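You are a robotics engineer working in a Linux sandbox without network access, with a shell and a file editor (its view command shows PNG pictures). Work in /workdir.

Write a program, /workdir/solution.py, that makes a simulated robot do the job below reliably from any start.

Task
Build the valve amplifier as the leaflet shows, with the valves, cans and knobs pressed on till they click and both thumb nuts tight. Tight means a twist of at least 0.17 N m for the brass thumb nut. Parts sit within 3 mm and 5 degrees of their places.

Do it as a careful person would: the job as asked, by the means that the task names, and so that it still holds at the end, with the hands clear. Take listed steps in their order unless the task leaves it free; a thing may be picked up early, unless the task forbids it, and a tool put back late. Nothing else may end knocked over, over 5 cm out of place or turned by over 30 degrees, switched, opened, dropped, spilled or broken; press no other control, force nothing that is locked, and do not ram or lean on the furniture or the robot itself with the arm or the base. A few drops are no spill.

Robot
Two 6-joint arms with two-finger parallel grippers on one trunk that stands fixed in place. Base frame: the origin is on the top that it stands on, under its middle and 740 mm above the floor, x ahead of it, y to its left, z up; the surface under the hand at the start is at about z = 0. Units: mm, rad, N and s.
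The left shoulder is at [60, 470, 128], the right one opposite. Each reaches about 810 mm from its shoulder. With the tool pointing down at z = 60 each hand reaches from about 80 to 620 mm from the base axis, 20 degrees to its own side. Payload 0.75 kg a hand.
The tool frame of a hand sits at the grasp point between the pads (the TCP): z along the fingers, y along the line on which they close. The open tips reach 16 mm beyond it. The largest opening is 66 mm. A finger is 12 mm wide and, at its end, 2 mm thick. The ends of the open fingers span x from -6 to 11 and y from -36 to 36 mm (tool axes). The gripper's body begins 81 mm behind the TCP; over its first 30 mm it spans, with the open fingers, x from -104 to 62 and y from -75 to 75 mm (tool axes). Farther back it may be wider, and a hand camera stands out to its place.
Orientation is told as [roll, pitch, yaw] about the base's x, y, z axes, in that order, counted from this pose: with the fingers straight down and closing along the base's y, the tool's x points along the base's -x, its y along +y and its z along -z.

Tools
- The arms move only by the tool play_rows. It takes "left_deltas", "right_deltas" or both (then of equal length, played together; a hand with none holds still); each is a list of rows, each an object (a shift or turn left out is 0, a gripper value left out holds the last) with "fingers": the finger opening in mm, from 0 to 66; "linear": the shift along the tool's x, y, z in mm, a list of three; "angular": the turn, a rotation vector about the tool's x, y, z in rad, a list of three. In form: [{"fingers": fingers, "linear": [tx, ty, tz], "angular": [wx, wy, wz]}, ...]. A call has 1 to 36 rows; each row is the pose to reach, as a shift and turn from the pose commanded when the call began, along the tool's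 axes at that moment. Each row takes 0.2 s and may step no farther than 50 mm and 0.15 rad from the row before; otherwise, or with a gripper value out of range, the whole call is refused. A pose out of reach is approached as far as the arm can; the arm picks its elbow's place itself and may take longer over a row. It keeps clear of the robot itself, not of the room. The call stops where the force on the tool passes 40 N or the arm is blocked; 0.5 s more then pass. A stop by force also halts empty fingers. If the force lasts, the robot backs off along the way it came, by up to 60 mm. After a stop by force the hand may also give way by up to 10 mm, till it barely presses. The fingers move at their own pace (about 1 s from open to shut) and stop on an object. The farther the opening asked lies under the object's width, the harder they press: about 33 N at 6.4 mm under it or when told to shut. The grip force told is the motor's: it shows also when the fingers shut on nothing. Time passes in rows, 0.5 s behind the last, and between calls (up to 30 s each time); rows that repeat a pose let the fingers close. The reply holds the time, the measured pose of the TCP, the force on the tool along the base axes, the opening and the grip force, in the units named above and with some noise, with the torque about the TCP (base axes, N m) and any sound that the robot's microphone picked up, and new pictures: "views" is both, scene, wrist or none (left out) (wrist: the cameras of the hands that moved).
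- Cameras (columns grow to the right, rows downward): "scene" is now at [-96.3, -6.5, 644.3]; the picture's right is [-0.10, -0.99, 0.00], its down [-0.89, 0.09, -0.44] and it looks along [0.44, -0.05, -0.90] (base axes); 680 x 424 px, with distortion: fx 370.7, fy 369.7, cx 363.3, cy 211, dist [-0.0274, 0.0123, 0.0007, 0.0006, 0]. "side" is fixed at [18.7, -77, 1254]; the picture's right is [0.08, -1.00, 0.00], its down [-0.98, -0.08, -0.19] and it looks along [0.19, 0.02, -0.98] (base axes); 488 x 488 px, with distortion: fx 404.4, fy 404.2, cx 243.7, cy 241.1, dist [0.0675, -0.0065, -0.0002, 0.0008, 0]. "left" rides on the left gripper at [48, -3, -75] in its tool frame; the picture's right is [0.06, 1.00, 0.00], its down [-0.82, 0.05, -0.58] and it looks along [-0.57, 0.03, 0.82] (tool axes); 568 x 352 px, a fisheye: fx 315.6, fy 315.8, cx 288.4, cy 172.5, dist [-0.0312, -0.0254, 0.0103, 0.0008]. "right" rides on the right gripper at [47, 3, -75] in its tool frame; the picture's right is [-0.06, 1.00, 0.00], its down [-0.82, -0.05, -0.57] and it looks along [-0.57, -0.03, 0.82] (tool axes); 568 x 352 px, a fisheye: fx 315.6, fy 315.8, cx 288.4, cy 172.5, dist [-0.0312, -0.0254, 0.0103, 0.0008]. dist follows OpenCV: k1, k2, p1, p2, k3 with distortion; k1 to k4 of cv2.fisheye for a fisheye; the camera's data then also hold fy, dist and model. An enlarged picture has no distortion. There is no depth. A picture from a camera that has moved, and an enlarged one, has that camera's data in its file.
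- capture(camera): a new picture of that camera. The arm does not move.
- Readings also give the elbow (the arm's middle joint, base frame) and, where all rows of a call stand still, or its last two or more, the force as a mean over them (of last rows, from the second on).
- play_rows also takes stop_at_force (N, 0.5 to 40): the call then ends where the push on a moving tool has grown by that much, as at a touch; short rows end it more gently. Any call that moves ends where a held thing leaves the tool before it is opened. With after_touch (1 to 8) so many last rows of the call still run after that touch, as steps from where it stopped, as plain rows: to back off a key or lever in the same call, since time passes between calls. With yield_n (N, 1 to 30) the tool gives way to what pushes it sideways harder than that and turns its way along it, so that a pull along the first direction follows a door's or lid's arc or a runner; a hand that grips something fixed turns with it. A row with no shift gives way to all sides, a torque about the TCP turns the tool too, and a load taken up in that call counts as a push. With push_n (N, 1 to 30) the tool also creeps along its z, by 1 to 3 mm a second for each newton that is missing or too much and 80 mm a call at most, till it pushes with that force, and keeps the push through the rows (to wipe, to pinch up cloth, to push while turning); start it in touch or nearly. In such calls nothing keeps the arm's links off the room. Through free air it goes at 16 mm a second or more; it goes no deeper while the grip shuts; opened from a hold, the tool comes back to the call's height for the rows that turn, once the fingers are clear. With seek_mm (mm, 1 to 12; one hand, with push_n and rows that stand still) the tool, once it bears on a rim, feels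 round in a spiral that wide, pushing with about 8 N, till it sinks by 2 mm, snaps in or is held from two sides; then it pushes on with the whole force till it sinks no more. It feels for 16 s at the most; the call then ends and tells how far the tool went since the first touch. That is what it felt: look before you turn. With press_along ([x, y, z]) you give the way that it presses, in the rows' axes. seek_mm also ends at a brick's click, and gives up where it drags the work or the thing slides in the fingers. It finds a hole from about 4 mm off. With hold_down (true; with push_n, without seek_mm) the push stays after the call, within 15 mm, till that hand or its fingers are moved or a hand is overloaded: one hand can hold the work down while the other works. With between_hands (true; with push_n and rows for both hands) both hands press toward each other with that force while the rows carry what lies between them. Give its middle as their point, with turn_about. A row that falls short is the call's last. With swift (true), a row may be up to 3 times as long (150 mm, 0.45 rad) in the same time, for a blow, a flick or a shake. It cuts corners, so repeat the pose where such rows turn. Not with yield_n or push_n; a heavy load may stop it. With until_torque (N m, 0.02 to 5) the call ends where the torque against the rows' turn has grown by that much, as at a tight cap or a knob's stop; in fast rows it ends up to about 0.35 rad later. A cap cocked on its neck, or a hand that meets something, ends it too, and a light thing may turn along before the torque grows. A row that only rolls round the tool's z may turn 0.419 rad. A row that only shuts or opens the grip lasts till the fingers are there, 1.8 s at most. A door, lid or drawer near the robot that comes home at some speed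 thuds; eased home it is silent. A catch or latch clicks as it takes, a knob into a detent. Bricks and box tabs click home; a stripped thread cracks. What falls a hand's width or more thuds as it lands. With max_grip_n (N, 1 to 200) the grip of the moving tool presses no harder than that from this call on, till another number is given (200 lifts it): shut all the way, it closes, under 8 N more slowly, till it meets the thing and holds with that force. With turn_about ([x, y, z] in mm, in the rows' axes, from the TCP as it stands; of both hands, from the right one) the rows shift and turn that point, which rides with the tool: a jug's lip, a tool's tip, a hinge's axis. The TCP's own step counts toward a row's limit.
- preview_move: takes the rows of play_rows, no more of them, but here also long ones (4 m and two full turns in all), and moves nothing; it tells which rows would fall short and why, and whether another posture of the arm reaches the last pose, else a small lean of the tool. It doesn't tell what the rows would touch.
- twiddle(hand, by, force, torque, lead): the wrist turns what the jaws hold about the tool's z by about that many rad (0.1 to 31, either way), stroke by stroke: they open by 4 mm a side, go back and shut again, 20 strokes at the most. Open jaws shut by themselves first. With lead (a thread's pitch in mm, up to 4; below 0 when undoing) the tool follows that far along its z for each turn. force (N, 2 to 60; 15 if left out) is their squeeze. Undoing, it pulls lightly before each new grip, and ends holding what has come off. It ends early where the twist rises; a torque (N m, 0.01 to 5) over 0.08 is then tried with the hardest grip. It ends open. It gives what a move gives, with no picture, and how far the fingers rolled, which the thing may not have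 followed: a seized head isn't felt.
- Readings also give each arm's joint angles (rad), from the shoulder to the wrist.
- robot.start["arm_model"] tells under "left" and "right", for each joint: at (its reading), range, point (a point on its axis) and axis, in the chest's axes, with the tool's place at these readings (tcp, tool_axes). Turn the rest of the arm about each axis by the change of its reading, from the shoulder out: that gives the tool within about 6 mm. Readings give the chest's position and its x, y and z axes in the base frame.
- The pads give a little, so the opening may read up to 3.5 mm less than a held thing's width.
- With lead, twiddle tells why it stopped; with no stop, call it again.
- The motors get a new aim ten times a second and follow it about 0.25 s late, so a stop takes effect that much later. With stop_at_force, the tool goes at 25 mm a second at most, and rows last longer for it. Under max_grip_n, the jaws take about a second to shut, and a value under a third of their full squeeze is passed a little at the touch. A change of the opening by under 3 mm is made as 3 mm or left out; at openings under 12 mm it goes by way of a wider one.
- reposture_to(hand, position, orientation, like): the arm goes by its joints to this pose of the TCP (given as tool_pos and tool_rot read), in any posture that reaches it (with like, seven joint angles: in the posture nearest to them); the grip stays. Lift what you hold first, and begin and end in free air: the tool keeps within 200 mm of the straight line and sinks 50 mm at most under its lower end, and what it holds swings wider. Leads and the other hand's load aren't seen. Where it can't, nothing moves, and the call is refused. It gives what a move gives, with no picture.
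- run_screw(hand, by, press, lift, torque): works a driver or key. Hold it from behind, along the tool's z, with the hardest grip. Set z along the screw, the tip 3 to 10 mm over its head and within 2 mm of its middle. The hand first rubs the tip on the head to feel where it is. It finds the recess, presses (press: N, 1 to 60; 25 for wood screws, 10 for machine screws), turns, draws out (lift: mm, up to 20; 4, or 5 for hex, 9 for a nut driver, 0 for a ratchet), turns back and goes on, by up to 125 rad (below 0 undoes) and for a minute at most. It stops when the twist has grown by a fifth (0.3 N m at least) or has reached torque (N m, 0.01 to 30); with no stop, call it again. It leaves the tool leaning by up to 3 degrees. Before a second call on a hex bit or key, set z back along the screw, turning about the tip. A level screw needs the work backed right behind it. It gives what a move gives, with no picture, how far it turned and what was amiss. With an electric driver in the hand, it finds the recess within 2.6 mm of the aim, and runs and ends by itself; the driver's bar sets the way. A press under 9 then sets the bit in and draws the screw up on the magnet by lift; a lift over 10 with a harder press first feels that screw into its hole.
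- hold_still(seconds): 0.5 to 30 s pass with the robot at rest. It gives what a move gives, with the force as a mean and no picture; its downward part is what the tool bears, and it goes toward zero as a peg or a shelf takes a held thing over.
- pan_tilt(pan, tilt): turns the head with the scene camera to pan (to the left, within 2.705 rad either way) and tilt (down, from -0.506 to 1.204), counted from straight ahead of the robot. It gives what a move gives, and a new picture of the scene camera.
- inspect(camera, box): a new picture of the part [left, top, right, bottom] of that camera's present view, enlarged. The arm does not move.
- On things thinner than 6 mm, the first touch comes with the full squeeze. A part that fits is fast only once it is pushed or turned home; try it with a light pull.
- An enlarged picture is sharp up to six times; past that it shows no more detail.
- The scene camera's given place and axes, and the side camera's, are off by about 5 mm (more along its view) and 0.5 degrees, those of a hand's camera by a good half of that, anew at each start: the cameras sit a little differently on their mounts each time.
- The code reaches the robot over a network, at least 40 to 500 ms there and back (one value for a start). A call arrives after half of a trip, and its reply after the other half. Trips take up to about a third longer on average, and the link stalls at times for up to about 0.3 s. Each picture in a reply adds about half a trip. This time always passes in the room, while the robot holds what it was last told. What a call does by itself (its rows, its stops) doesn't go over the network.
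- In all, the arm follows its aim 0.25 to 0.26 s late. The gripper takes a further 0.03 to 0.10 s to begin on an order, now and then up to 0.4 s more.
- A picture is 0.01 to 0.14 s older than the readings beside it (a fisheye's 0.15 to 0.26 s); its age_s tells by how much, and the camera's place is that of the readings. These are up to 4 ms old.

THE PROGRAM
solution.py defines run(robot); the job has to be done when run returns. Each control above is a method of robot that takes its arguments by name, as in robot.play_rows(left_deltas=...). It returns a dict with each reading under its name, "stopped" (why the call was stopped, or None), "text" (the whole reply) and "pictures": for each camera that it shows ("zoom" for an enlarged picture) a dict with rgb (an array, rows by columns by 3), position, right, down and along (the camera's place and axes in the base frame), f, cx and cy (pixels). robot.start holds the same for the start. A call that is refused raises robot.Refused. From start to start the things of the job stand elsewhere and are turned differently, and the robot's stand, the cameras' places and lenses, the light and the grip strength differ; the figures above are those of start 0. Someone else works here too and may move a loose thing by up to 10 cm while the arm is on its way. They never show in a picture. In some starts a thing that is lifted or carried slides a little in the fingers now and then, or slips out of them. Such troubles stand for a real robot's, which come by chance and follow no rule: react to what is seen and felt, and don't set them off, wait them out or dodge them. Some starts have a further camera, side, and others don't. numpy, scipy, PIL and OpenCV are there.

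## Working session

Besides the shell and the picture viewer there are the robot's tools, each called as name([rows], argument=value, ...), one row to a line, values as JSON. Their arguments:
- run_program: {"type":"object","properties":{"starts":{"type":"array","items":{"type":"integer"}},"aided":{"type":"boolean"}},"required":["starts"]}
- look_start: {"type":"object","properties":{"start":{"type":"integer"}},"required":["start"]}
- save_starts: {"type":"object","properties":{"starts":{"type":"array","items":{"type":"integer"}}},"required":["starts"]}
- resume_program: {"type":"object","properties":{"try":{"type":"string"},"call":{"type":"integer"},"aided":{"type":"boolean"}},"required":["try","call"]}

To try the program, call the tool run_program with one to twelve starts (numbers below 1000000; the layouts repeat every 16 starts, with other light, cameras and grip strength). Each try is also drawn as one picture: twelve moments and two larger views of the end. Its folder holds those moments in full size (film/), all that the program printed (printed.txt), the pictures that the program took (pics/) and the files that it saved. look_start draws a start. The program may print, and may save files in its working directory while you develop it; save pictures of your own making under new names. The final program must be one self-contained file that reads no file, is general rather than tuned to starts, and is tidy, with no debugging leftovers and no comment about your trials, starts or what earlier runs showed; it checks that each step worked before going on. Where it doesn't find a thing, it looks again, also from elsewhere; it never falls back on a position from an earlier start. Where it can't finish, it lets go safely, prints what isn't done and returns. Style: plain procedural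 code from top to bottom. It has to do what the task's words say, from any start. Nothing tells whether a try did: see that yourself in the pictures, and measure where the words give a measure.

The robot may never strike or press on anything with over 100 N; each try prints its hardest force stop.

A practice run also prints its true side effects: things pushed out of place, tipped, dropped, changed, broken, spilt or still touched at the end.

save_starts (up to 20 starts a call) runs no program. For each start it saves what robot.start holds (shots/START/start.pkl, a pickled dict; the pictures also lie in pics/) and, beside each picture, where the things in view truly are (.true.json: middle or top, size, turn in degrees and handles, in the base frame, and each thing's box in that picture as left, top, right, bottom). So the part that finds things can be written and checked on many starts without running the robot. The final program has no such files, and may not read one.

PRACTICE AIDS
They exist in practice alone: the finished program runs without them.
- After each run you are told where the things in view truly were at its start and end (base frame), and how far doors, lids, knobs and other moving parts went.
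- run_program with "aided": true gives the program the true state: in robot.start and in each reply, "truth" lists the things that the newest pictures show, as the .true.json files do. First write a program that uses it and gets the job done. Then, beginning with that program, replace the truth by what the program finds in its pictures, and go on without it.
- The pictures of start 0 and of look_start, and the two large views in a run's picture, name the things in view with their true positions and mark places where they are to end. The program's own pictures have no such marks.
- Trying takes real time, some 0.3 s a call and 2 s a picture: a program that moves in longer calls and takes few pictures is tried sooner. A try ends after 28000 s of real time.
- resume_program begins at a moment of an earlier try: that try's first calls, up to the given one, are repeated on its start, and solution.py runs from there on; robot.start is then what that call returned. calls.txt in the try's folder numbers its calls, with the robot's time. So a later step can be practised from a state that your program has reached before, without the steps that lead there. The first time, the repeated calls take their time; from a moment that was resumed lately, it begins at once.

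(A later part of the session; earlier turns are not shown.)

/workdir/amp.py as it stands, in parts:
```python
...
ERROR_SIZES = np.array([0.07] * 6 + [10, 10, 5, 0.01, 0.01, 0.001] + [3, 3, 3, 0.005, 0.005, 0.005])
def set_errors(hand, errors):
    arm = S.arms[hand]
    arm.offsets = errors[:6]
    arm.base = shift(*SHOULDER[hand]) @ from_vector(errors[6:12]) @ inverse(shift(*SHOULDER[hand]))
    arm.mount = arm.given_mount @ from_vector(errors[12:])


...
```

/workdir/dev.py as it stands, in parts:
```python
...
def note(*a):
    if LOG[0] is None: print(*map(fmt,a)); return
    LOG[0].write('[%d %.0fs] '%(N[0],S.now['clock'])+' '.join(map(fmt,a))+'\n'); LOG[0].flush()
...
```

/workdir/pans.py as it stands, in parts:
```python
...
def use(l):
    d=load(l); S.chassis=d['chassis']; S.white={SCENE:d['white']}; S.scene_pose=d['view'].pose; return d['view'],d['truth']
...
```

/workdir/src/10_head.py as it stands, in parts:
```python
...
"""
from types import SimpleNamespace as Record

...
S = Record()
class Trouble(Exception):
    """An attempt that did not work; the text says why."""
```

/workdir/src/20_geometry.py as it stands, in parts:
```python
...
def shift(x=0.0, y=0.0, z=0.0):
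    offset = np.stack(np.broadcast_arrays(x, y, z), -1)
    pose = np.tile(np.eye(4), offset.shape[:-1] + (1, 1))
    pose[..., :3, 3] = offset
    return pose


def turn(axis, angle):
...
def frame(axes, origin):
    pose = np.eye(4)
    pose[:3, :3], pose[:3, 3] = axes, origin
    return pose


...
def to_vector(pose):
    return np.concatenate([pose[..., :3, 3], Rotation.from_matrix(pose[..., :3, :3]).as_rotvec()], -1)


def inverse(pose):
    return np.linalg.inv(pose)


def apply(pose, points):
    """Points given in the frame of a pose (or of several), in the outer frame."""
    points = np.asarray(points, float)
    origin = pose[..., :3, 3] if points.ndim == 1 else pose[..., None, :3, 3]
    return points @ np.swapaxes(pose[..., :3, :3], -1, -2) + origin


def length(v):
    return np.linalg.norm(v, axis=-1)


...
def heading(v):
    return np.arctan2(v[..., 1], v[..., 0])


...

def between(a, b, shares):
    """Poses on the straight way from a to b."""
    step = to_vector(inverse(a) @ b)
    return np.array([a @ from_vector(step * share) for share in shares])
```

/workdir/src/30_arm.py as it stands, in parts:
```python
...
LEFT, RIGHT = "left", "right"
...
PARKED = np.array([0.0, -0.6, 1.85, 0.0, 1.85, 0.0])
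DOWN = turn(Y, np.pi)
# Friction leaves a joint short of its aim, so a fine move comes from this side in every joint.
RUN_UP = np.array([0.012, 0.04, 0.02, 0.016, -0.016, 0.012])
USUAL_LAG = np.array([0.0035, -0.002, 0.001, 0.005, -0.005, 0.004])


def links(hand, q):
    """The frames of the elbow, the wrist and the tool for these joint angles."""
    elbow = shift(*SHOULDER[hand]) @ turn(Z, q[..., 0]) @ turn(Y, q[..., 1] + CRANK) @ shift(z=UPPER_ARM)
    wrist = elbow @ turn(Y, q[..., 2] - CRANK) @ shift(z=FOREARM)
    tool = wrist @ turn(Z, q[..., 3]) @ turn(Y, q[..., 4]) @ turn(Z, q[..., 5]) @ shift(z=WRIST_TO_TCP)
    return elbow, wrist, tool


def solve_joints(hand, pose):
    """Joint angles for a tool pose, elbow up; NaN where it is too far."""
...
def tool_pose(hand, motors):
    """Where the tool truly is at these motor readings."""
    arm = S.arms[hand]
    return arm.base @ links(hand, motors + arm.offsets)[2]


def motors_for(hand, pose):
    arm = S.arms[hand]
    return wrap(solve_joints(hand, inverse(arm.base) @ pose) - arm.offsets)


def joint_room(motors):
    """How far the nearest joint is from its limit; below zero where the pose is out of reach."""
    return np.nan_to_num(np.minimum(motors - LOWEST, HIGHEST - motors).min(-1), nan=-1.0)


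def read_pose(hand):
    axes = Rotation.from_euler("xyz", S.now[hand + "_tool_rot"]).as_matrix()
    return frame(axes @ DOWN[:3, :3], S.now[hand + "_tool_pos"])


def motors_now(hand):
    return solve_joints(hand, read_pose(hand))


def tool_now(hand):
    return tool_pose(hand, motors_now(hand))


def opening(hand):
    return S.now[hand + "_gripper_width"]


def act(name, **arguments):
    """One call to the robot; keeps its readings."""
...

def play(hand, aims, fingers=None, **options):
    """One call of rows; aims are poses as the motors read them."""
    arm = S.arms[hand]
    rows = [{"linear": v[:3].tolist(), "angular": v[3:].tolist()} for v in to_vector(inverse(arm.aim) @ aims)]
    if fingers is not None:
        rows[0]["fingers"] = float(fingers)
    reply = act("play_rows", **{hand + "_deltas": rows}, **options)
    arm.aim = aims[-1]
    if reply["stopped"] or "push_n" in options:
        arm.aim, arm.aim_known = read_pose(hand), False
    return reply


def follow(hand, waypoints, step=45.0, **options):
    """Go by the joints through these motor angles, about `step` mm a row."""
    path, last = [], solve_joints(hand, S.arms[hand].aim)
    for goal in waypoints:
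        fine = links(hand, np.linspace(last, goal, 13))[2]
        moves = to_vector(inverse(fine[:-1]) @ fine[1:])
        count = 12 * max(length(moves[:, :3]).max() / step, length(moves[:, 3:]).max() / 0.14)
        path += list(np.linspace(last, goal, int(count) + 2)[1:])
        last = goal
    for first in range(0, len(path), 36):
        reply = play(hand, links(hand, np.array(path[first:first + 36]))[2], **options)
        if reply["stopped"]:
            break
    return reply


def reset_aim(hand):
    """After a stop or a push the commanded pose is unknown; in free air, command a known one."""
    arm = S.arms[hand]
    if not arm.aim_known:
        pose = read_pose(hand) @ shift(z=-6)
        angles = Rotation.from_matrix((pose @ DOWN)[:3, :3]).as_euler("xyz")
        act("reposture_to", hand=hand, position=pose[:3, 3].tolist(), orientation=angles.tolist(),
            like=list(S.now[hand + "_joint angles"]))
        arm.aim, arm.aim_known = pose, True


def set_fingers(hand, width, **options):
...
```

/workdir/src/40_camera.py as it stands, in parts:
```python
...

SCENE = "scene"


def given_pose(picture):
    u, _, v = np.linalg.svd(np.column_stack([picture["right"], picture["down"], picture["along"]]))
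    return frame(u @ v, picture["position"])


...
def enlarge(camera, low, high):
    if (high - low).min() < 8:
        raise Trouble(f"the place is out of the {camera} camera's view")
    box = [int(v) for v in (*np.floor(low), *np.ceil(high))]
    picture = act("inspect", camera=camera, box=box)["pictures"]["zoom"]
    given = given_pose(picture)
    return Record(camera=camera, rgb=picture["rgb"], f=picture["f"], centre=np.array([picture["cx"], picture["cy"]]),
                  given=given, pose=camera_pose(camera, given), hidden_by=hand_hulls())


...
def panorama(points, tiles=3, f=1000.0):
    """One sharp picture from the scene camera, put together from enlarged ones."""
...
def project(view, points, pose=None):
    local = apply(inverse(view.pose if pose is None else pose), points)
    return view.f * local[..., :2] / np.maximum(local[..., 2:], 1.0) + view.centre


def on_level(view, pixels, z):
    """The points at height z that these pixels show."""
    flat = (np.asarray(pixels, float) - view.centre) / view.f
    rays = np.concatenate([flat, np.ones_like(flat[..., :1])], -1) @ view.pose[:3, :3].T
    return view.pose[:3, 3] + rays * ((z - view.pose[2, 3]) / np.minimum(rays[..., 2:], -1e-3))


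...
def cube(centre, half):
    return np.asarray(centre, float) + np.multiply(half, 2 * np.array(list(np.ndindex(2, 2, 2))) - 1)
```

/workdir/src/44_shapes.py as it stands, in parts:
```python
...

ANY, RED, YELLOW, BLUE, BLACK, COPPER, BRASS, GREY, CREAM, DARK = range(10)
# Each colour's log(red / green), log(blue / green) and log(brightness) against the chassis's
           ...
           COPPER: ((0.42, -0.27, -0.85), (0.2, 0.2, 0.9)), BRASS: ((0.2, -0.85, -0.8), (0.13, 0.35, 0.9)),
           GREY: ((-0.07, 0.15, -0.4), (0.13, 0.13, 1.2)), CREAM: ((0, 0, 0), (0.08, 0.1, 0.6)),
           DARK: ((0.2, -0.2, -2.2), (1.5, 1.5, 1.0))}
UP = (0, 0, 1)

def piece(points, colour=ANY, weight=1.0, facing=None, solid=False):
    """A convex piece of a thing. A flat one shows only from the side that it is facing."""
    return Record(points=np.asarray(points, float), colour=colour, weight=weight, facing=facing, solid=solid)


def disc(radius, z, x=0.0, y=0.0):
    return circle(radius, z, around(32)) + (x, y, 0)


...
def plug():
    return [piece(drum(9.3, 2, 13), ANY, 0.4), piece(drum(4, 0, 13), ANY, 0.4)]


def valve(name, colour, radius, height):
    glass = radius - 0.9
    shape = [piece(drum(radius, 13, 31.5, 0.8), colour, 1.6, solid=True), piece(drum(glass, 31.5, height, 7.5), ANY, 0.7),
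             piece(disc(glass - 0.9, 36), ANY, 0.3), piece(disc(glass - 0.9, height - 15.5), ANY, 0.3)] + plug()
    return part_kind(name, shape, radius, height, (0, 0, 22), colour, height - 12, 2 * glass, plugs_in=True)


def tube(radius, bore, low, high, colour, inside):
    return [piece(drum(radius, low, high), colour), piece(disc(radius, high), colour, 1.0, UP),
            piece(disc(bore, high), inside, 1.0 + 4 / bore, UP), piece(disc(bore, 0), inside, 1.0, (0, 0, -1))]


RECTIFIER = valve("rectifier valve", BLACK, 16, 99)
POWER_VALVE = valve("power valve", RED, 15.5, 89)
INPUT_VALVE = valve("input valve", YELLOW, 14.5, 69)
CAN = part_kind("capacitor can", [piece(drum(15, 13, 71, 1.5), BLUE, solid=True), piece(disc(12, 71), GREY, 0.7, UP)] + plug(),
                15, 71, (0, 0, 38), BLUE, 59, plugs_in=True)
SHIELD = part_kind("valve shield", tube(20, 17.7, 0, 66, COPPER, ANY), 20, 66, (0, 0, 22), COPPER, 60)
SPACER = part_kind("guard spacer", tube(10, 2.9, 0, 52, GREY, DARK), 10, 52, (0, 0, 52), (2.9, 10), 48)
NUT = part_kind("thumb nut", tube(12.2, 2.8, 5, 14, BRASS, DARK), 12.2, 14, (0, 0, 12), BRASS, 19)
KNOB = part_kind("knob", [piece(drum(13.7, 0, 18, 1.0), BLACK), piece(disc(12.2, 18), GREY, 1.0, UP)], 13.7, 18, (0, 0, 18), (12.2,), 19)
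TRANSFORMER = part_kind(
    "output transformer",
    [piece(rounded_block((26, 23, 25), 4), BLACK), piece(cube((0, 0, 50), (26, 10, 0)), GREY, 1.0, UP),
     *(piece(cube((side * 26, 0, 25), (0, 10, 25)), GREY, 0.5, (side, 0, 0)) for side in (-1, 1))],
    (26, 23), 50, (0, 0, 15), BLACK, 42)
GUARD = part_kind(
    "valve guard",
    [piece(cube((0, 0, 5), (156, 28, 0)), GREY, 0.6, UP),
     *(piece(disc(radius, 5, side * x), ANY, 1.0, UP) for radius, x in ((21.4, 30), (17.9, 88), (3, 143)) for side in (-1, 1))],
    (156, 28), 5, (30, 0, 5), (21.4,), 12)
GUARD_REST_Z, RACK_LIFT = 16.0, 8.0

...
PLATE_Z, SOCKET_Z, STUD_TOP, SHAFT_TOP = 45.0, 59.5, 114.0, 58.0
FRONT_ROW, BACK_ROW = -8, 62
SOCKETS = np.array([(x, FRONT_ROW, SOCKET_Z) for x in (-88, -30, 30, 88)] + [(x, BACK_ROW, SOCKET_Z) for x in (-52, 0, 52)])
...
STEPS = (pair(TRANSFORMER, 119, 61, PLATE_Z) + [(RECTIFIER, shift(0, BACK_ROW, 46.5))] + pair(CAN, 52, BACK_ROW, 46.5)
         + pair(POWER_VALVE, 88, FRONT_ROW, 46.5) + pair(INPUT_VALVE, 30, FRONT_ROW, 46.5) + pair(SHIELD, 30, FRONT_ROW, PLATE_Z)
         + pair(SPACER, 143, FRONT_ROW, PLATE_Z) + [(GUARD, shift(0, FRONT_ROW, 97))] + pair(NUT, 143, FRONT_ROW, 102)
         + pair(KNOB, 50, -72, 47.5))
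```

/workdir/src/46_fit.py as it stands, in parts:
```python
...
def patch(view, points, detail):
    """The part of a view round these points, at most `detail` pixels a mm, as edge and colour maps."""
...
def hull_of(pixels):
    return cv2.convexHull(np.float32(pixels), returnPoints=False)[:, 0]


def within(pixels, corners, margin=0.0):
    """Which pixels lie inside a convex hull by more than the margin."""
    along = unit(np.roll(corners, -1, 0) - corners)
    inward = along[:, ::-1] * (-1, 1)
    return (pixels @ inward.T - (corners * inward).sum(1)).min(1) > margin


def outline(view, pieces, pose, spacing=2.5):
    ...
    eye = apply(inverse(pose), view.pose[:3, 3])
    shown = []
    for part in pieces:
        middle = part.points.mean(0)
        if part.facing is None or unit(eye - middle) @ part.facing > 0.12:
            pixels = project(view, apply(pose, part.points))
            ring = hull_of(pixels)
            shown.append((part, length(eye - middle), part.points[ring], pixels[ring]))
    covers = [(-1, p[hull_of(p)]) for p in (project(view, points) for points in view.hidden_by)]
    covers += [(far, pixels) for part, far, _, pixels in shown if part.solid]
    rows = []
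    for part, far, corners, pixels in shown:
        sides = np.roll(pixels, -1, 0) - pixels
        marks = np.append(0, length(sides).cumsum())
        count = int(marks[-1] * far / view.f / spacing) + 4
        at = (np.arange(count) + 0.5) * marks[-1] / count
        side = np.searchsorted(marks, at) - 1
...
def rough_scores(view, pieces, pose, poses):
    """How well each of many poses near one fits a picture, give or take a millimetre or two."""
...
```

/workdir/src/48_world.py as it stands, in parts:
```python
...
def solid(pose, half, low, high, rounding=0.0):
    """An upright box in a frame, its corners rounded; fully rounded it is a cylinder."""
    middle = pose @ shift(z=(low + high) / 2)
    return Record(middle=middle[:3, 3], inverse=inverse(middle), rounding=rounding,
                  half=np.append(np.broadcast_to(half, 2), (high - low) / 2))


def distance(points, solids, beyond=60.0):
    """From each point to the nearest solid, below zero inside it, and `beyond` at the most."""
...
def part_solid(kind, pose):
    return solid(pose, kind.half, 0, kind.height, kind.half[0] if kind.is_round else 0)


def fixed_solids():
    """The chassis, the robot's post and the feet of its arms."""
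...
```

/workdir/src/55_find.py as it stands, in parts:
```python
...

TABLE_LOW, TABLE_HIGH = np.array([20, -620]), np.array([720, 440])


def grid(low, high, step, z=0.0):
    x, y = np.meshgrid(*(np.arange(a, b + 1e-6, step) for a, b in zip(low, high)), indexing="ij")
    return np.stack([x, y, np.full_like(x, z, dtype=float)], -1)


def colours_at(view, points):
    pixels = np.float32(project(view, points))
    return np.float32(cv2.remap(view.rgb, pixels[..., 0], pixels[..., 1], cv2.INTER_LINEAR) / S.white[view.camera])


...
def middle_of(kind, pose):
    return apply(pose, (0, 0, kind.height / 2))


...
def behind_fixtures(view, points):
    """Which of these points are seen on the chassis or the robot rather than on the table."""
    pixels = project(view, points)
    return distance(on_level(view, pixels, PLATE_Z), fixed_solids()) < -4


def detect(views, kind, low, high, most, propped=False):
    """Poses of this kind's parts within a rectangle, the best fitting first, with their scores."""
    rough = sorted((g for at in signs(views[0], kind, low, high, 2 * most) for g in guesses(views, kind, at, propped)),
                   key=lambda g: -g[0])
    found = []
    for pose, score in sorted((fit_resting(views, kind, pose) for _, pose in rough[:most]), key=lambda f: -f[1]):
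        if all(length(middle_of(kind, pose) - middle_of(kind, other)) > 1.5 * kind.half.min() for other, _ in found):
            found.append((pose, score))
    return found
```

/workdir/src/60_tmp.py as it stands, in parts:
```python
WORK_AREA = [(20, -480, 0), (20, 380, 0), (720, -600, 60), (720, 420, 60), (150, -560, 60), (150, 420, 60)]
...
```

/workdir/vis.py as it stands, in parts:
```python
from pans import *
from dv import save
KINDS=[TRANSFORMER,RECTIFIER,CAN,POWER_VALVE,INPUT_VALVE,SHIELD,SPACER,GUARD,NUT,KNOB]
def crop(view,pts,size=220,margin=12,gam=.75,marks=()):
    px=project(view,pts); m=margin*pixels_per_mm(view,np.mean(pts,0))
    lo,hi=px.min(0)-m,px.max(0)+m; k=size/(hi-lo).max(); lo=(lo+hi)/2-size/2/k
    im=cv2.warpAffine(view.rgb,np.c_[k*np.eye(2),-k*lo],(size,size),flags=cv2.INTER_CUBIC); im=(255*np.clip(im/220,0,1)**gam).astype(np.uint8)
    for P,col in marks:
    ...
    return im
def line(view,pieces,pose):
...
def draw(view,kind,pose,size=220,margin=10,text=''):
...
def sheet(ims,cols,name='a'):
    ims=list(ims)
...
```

View /workdir/v/a.png

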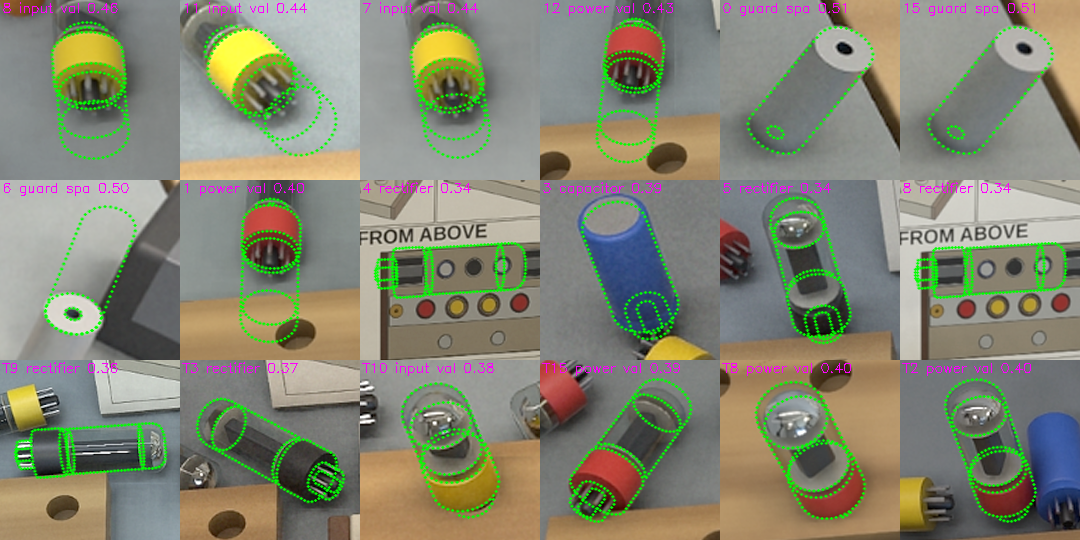

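```bash
cd /workdir && python3 - <<'E'
p='src/44_shapes.py'; s=open(p).read()
s=s.replace("UP = (0, 0, 1)","UP, UNDER = (0, 0, 1), (0, 0, -1)").replace("inside, 1.0, (0, 0, -1))","inside, 1.0, UNDER)")
s=s.replace('''             piece(disc(glass - 0.9, 36), ANY, 0.3), piece(disc(glass - 0.9, height - 15.5), ANY, 0.3)] + plug()''',
'''             piece(disc(radius, 13), colour, 0.5, UNDER), piece(disc(radius - 0.5, 31.5), ANY, 0.5, UP),
             piece(disc(glass - 0.9, 36), ANY, 0.3), piece(disc(glass - 0.9, height - 15.5), ANY, 0.3)] + plug()''')
s=s.replace('''GUARD_REST_Z, RACK''','''KINDS = {kind.name: kind for kind in (TRANSFORMER, RECTIFIER, CAN, POWER_VALVE, INPUT_VALVE, SHIELD, SPACER, GUARD, NUT, KNOB)}
LEAFLET_HALF, LEAFLET_SLANT, LEAFLET_LEAN = 214, 292, 0.61
GUARD_REST_Z, RACK''')
open(p,'w').write(s)

p='src/30_arm.py'; s=open(p).read()
s=s.replace('''# Friction leaves a joint short of its aim, so a fine move comes from this side in every joint.
RUN_UP = np.array([0.012, 0.04, 0.02, 0.016, -0.016, 0.012])
USUAL_LAG = np.array([0.0035, -0.002, 0.001, 0.005, -0.005, 0.004])
''','''# Friction leaves each joint short of its aim. It lags by USUAL_LAG when it goes the way of the
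# sign of DEAD_BAND, as it does on the way down, and by DEAD_BAND less when it goes the other way.
DEAD_BAND = np.array([0.007, 0.028, 0.013, 0.01, -0.01, 0.008])
USUAL_LAG = np.array([0.0035, -0.002, 0.001, 0.005, -0.005, 0.004])
RUN_UP = np.array([0.008, 0.022, 0.012, 0.01, -0.01, 0.008])
''')
a=s.index("def play(")
s=s[:a]+'''def play(hand, aims, fingers=None, **options):
    """One call of rows; aims are poses as the motors read them."""
    arm = S.arms[hand]
    rows = [{"linear": v[:3].tolist(), "angular": v[3:].tolist()} for v in to_vector(inverse(arm.aim) @ aims)]
    if fingers is not None:
        rows[0]["fingers"] = float(fingers)
    reply = act("play_rows", **{hand + "_deltas": rows}, **options)
    arm.aim = aims[-1]
    if reply["stopped"] or "push_n" in options:
        lose_aim(hand)
    return reply


def lose_aim(hand):
    """After a stop or a push the commanded pose is only known to be near the measured one."""
    arm = S.arms[hand]
    arm.goal, arm.backwards, arm.aim_known = motors_now(hand), np.zeros(6), False
    arm.aim = links(hand, arm.goal + arm.lag)[2]


def reset_aim(hand):
    """In free air, command a known pose again."""
    arm = S.arms[hand]
    if not arm.aim_known:
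        lose_aim(hand)
        angles = Rotation.from_matrix((arm.aim @ DOWN)[:3, :3]).as_euler("xyz")
        act("reposture_to", hand=hand, position=arm.aim[:3, 3].tolist(), orientation=angles.tolist(),
            like=list(S.now[hand + "_joint angles"]))
        arm.aim_known = True


def follow(hand, waypoints, step=45.0, **options):
    """Go by the joints through these motor angles, about `step` mm a row, making up for friction."""
    arm = S.arms[hand]
    aims, last = [], solve_joints(hand, arm.aim)
    for goal in waypoints:
        arm.backwards = np.where(abs(goal - arm.goal) > 2e-4, (goal - arm.goal) * DEAD_BAND < 0, arm.backwards)
        ends = np.array([arm.goal, goal]) + arm.lag - DEAD_BAND * arm.backwards
        fine = links(hand, np.linspace(*ends, 13))[2]
        moves = to_vector(inverse(fine[:-1]) @ fine[1:])
        count = int(12 * max(length(moves[:, :3]).max() / step, length(moves[:, 3:]).max() / 0.135)) + 1
        rows = np.linspace(*ends, count + 1)[1:]
        jump = to_vector(inverse(links(hand, last)[2]) @ links(hand, rows[0])[2])
        if length(jump[:3]) > 49 or length(jump[3:]) > 0.145:
            aims.append((last + rows[0]) / 2)
        aims += list(rows)
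        arm.goal, last = goal, rows[-1]
    for first in range(0, len(aims), 36):
        reply = play(hand, links(hand, np.array(aims[first:first + 36]))[2], **options)
        if reply["stopped"]:
            break
    return reply


def set_fingers(hand, width, **options):
    return play(hand, S.arms[hand].aim[None], fingers=width, **options)


def tool_goal(hand):
    return tool_pose(hand, S.arms[hand].goal)


def slide(hand, end, step=12.0, **options):
    """Move the tool in a straight line to a pose."""
    way = to_vector(inverse(tool_goal(hand)) @ end)
    count = int(max(length(way[:3]) / step, length(way[3:]) / 0.1)) + 1
    motors = motors_for(hand, between(tool_goal(hand), end, np.linspace(0, 1, count + 1)[1:]))
    if joint_room(motors).min() < -0.12:
        raise Trouble("a straight move is out of reach")
    return follow(hand, [*motors, motors[-1]], **options)


def settle(hand, pose, within=0.6):
    """Bring the tool exactly to a pose in free air, learning how far each joint lags."""
    arm, goal = S.arms[hand], motors_for(hand, pose)
    if joint_room(goal) < -0.1:
        raise Trouble("the place is out of reach")
    reset_aim(hand)
    for _ in range(4):
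        if follow(hand, goal - np.outer((1, 1, 0.5, 0.15, 0, 0), RUN_UP))["stopped"]:
            raise Trouble("the hand met something on its way")
        note("   settle", hand, tool_now(hand)[:3, 3] - pose[:3, 3], 1000 * (goal - motors_now(hand)))  # dev
        arm.lag = np.clip(arm.lag + 0.8 * (goal - motors_now(hand)), USUAL_LAG - 0.02, USUAL_LAG + 0.02)
        if length(tool_now(hand)[:3, 3] - pose[:3, 3]) < within:
            break


'''
open(p,'w').write(s)

p='src/48_world.py'; s=open(p).read()
s+='''def room_solids():
    """The wall behind the table, the neighbours' work on both sides, and the leaflet."""
    solids = [solid(shift(835), (100, 2000), 0, 2000), solid(shift(700, 640), (180, 200), 0, 250),
              solid(shift(700, -880), (180, 200), 0, 250)]
    if S.leaflet is not None:
        solids.append(solid(S.leaflet @ shift(5), (5, LEAFLET_HALF), 0, LEAFLET_SLANT))
    return solids


def chassis_solids():
    """What stands on the chassis."""
    solids = [solid(S.chassis @ shift(x, y), 17, 0, SOCKET_Z, 17) for x, y, _ in SOCKETS]
    solids += [solid(S.chassis @ shift(x, FRONT_ROW), 3, 0, STUD_TOP, 3) for x in (-143, 143)]
    solids += [solid(S.chassis @ shift(x, -72), 4, 0, SHAFT_TOP, 4) for x in (-50, 50)]
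    return solids + [part_solid(kind, S.chassis @ seat) for kind, seat in S.fitted]


def obstacles(leave_out=None):
    loose = [part_solid(part.kind, part.pose) for part in S.loose if part is not leave_out]
    return fixed_solids() + room_solids() + chassis_solids() + loose


# The gripper's rail, its camera and the bracket behind, as middles and half sizes in the tool frame.
HAND_BOXES = (((1, 0, -89), (22, 75, 12)), ((49, 0, -87), (13, 22, 13)), ((-79, 0, -118), (25, 25, 22)),
              ((-20, 0, -120), (60, 30, 22)))
BODY = np.concatenate([middle + half * (2 * np.array(list(np.ndindex(3, 1 + half[1] // 11, 2))) / (2, half[1] // 11, 1) - 1)
                       for middle, half in HAND_BOXES])
WRIST, WRIST_RADIUS = np.array([(0, 0, -150), (0, 0, -200)]), 48
TIP = 16.0


def finger_points(width, rises=(0, 4, 9, 15, 22, 30, 40, 52, 65, 78, 92)):
    """Points on each of the two fingers, at these distances from their tips."""
    return np.array([[(across * min(6 + 0.3 * rise, 27), side * (width / 2 + out * min(2 + 0.37 * rise, 26)), TIP - rise)
                      for rise in rises for across in (-1, 0, 1) for out in (0, 1)] for side in (-1, 1)])


def part_points(kind):
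    rim = disc(kind.half[0], 0)[::4] if kind.is_round else grid(-kind.half, kind.half, kind.half / (kind.half // 20 + 1)).reshape(-1, 3)
    return np.concatenate([rim + (0, 0, z) for z in np.linspace(0, kind.height, kind.height // 20 + 2)])


def hand_hulls():
    """Both hands, as convex pieces that hide what is behind them."""
    hulls = []
    for hand in (LEFT, RIGHT):
        pieces = [*finger_points(opening(hand), (0, 60)), *(cube(middle, half) for middle, half in HAND_BOXES)]
        hulls += [(hand, index < 2, apply(tool_now(hand), points)) for index, points in enumerate(pieces)]
    return hulls


def hand_solids(tool, width):
    fingers = [solid(tool @ shift(y=side * (width / 2 + thick / 2)), (half, thick / 2), TIP - rise, TIP - rise + 16)
               for side in (-1, 1) for rise in (16, 32, 48, 64, 80) for half, thick in [(6 + 0.3 * rise, 2 + 0.37 * rise)]]
    boxes = [solid(tool @ shift(*middle), half[:2], -half[2], half[2]) for middle, half in HAND_BOXES]
    return fingers + boxes + [solid(tool, WRIST_RADIUS, -250, -110, WRIST_RADIUS)]


def room_for_hand(tools, width, solids):
    """How near the hand comes to these solids at each tool pose; its body has to keep farther off."""
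    body, wrist = apply(tools, BODY), apply(tools, WRIST)
    return np.minimum.reduce([distance(apply(tools, finger_points(width).reshape(-1, 3)), solids).min(-1),
                              np.minimum(distance(body, solids), body[..., 2] - 20).min(-1) - 6,
                              np.minimum(distance(wrist, solids, 120.0), wrist[..., 2] - 20).min(-1) - WRIST_RADIUS])


def room_on_the_way(hand, tools, solids):
    """Like room_for_hand, with what the hand carries, and keeping above low things."""
    held = S.arms[hand].held
    points = finger_points(opening(hand), (0,)).reshape(-1, 3)
    if held:
        points = np.concatenate([points, apply(held.pose, part_points(held.kind))])
    points = apply(tools, points)
    return np.minimum(room_for_hand(tools, opening(hand), solids), np.minimum(distance(points, solids), points[..., 2] - 25).min(-1))


def travel(hand, goal, **options):
    """Go to these motor angles on the lowest way that keeps clear of everything known."""
    reset_aim(hand)
    here, solids = S.arms[hand].goal, obstacles()
    shares = np.linspace(0, 1, 14)[:, None]
    ends = room_on_the_way(hand, tool_pose(hand, np.array([here, goal])), solids)
    ways = []
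    for rise in (0, 30, 60, 100, 150, 200, 280):
        for swing in (False, True) if rise else (False,):
            vias = [motors_for(hand, shift(z=rise) @ tool_pose(hand, q)) for q in (here, goal)]
            vias = [q - rise / 450 * np.eye(6)[1] if swing or joint_room(via) < 0 else via for q, via in zip((here, goal), vias)]
            way = np.array([here, *vias, goal])
            motors = (way[:-1, None] + shares * np.diff(way, axis=0)[:, None]).reshape(-1, 6)
            tools = tool_pose(hand, motors)
            from_ends = length(tools[:, :3, 3] - tools[[0, -1], None, :3, 3])
            wanted = np.minimum((ends[:, None] + 0.3 * from_ends).min(0), 30) - 2
            ways.append((min((room_on_the_way(hand, tools, solids) - wanted).min(), 0), -len(ways), way[1:] if rise else way[3:]))
        if max(ways)[0] == 0:
            break
    lack, _, way = max(ways)
    note("  travel", hand, tool_pose(hand, goal)[:3, 3], "ways", len(ways), "lack", lack, ends)  # dev
    if lack < -20:
        raise Trouble("there is no clear way for the hand")
    if follow(hand, [*way, goal], **options)["stopped"]:
        raise Trouble("the hand was stopped on its way")


def park(hand):
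    if abs(S.arms[hand].goal - PARKED).max() > 0.01:
        travel(hand, PARKED)


def approach(hand, pose, **options):
    """Travel to a pose in free air and settle there."""
    travel(hand, motors_for(hand, pose) - RUN_UP, **options)
    settle(hand, pose)


'''
open(p,'w').write(s)

p='src/55_find.py'; s=open(p).read()
a=s.index("def grid("); b=s.index("def colours_at")
s=s[:a]+s[b:]
s=s.replace('''    pixels = project(view, points)
    return distance(on_level(view, pixels, PLATE_Z), fixed_solids()) < -4
''','''    pixels = project(view, points)
    hidden = distance(on_level(view, pixels, PLATE_Z), fixed_solids()) < -4
    covers = [apply(S.chassis @ seat, part_points(kind)) for kind, seat in S.fitted]
    for cover in covers + ([] if S.leaflet is None else [apply(S.leaflet, LEAFLET[0].points)]):
        hidden |= within(pixels, silhouette(view, cover), 4.0)
    return hidden
''').replace("seen on the chassis or the robot rather than on the table","seen on the chassis, the leaflet or the robot rather than on the table")
a=s.index("    found = []\n")
s=s[:a]+'''    found = []
    for pose, score in sorted((fit_resting(views, kind, pose) for _, pose in rough[:most]), key=lambda f: -f[1]):
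        part = Record(kind=kind, pose=pose, score=score)
        if score > 0.25 and not any(overlap(views[0], part, other) for other in found):
            found.append(part)
    return found


def overlap(view, a, b):
    """Whether two finds are seen in much the same place."""
    return any(within(project(view, apply(p.pose, [p.kind.mark, (0, 0, p.kind.height / 2)])),
                      silhouette(view, apply(q.pose, part_points(q.kind))), 3.0).any() for p, q in ((a, b), (b, a)))


def find_leaflet(view):
    """The frame of the leaflet's foot, with z running up the sheet; None where none is seen."""
    wide = patch(view, cube((600, -100, 100), (180, 480, 100)), 0.45)
    offsets = shift(*grid((-100, -48), (100, 48), 4.0).reshape(-1, 3).T)
    tried = []
    for y, yaw in itertools.product(range(-300, 200, 100), np.arange(-0.15, 0.16, 0.025)):
        pose = shift(540, y) @ turn(Z, yaw) @ turn(Y, LEAFLET_LEAN)
        scores = rough_scores(wide, LEAFLET, pose, offsets @ pose)
        tried.append((scores.max(), offsets[scores.argmax()] @ pose))
    score, pose = max(tried, key=lambda t: t[0])
    note("leaflet", score, pose[:2, 3], heading(pose[:2, 0]))  # dev
    return pose if score > 0.3 else None


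def survey(kinds):
    """Look over the whole table for the loose parts of these kinds."""
    for hand in (LEFT, RIGHT):
        park(hand)
    S.overview = panorama(WORK_AREA)
    if S.leaflet is None:
        S.leaflet = find_leaflet(S.overview)
    S.loose = [part for part in S.loose if part.kind.name not in kinds]
    for name in kinds:
        missing = sum(kind.name == name for kind, _ in STEPS) - sum(kind.name == name for kind, _ in S.fitted)
        S.loose += detect([S.overview], KINDS[name], TABLE_LOW, TABLE_HIGH, 12)[:missing]
    note("survey", [(p.kind.name, middle_of(p.kind, p.pose).round().tolist(), round(float(p.score), 2)) for p in S.loose if p.kind.name in kinds])  # dev


'''
s=s.replace('''"""Poses of this kind's parts within a rectangle, the best fitting first, with their scores."""''','''"""The parts of a kind within a rectangle, the best fitting first."""''')
s=s.replace("TABLE_LOW, TABLE_HIGH =","LEAFLET = [piece(cube((0, 0, LEAFLET_SLANT / 2), (0, LEAFLET_HALF, LEAFLET_SLANT / 2)), PAPER)]\nTABLE_LOW, TABLE_HIGH =")
open(p,'w').write(s)

p='src/44_shapes.py'; s=open(p).read()
s=s.replace("GREY, CREAM, DARK = range(10)","GREY, PAPER, DARK = range(10)").replace("CREAM: ((0, 0, 0), (0.08, 0.1, 0.6))","PAPER: ((0, 0.05, 0.05), (0.12, 0.2, 0.35))")
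open(p,'w').write(s)

p='src/20_geometry.py'; s=open(p).read()
s=s.replace("def between(",'''def grid(low, high, step, z=0.0):
    steps = np.broadcast_to(step, 2)
    x, y = np.meshgrid(*(np.arange(a, b + 1e-6, s) for a, b, s in zip(low, high, steps)), indexing="ij")
    return np.stack([x, y, np.full(x.shape, float(z))], -1)


def between(''')
open(p,'w').write(s)

p='src/46_fit.py'; s=open(p).read()
s=s.replace("def within(",'''def silhouette(view, points):
    pixels = project(view, points)
    return pixels[hull_of(pixels)]


def within(''').replace("covers = [(-1, p[hull_of(p)]) for p in (project(view, points) for points in view.hidden_by)]","covers = [(-1, silhouette(view, points)) for points in view.hidden_by]")
open(p,'w').write(s)

p='src/48_world.py'; s=open(p).read()
a=s.index("def hand_hulls"); b=s.index("def hand_solids")
s=s[:a]+'''def hand_hulls(camera):
    """The convex pieces of the hands that may hide things from a camera."""
    hulls = []
    for hand in (LEFT, RIGHT) if camera == SCENE else (camera,):
        boxes = [cube(middle, half) for middle, half in HAND_BOXES if camera == SCENE]
        hulls += [apply(tool_now(hand), points) for points in (*finger_points(opening(hand), (0, 60)), *boxes)]
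    return hulls


'''+s[b:]
open(p,'w').write(s)
p='src/40_camera.py'; s=open(p).read()
s=s.replace("hand_hulls()","hand_hulls(camera)")
s=s.replace('SCENE = "scene"\n','SCENE = "scene"\nWORK_AREA = [(20, -480, 0), (20, 380, 0), (720, -600, 60), (720, 420, 60), (150, -560, 60), (150, 420, 60)]\n')
open(p,'w').write(s)
p='src/10_head.py'; s=open(p).read()
s=s.replace("from types import","import itertools\nfrom types import")
open(p,'w').write(s)
E
rm src/60_tmp.py
cat > src/90_run.py <<'E'
def wake(robot):
    """Start from the robot's own figures; the calibration improves on them."""
    vars(S).clear()
    S.robot, S.now, S.arms = robot, robot.start, {}
    S.chassis, S.leaflet, S.loose, S.fitted = None, None, [], []
    for hand in (LEFT, RIGHT):
        mount = inverse(read_pose(hand)) @ given_pose(robot.start["pictures"][hand])
        S.arms[hand] = Record(lag=USUAL_LAG, given_mount=mount, mount_readings=[mount], held=None)
        set_errors(hand, 0 * ERROR_SIZES)
        lose_aim(hand)
E
python3 - <<'E'
p='/workdir/src/48_world.py'; s=open(p).read()
s=s.replace('''    loose = [part_solid(part.kind, part.pose) for part in S.loose if part is not leave_out]
    return fixed_solids() + room_solids() + chassis_solids() + loose
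''','''    """All that is known to be in the way; before the survey, anything may stand anywhere on the table."""
    if not S.loose and not S.fitted:
        return [solid(np.eye(4), 62, 0, 700, 62), solid(shift(400), (400, 900), 0, 120), solid(shift(700), (110, 900), 0, 250)]
    loose = [part_solid(part.kind, part.pose) for part in S.loose if part is not leave_out]
    return fixed_solids() + room_solids() + chassis_solids() + loose
''')
open(p,'w').write(s)
E
python3 build.py
cat > t3.py <<'E'
from vis import *
ims=[]
for l in range(16):
    v,truth=use(l); t0=time.time(); P=find_leaflet(v)
    if l in (0,1,4,9): ims.append(crop(v,apply(P,LEAFLET[0].points)*[1,1,.6],270,marks=[(line(v,LEAFLET,P),(0,255,0))]))
print(time.time()-t0); sheet(ims,4)
E
rm -f v/a.png; python3 t3.py | tr '\n' ';'
```

```text
leaflet 0.83 [544. -88.] -0.03;leaflet 0.79 [ 548. -160.] -0.03;leaflet 0.79 [ 540. -104.] -0.03;leaflet 0.84 [552. -96.] -0.03;leaflet 0.84 [548. -92.] -0.00;leaflet 0.74 [532. -96.] -0.03;leaflet 0.81 [ 528. -132.] -0.05;leaflet 0.83 [ 544. -100.] -0.03;leaflet 0.82 [540. -92.] -0.03;leaflet 0.81 [ 532. -104.] -0.00;leaflet 0.78 [ 548. -100.] -0.03;leaflet 0.78 [ 540. -108.] -0.03;leaflet 0.79 [548. -96.] -0.03;leaflet 0.77 [ 500. -104.] -0.03;leaflet 0.74 [536. -92.] -0.05;leaflet 0.78 [ 552. -100.] -0.03;1.2569293975830078;
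```

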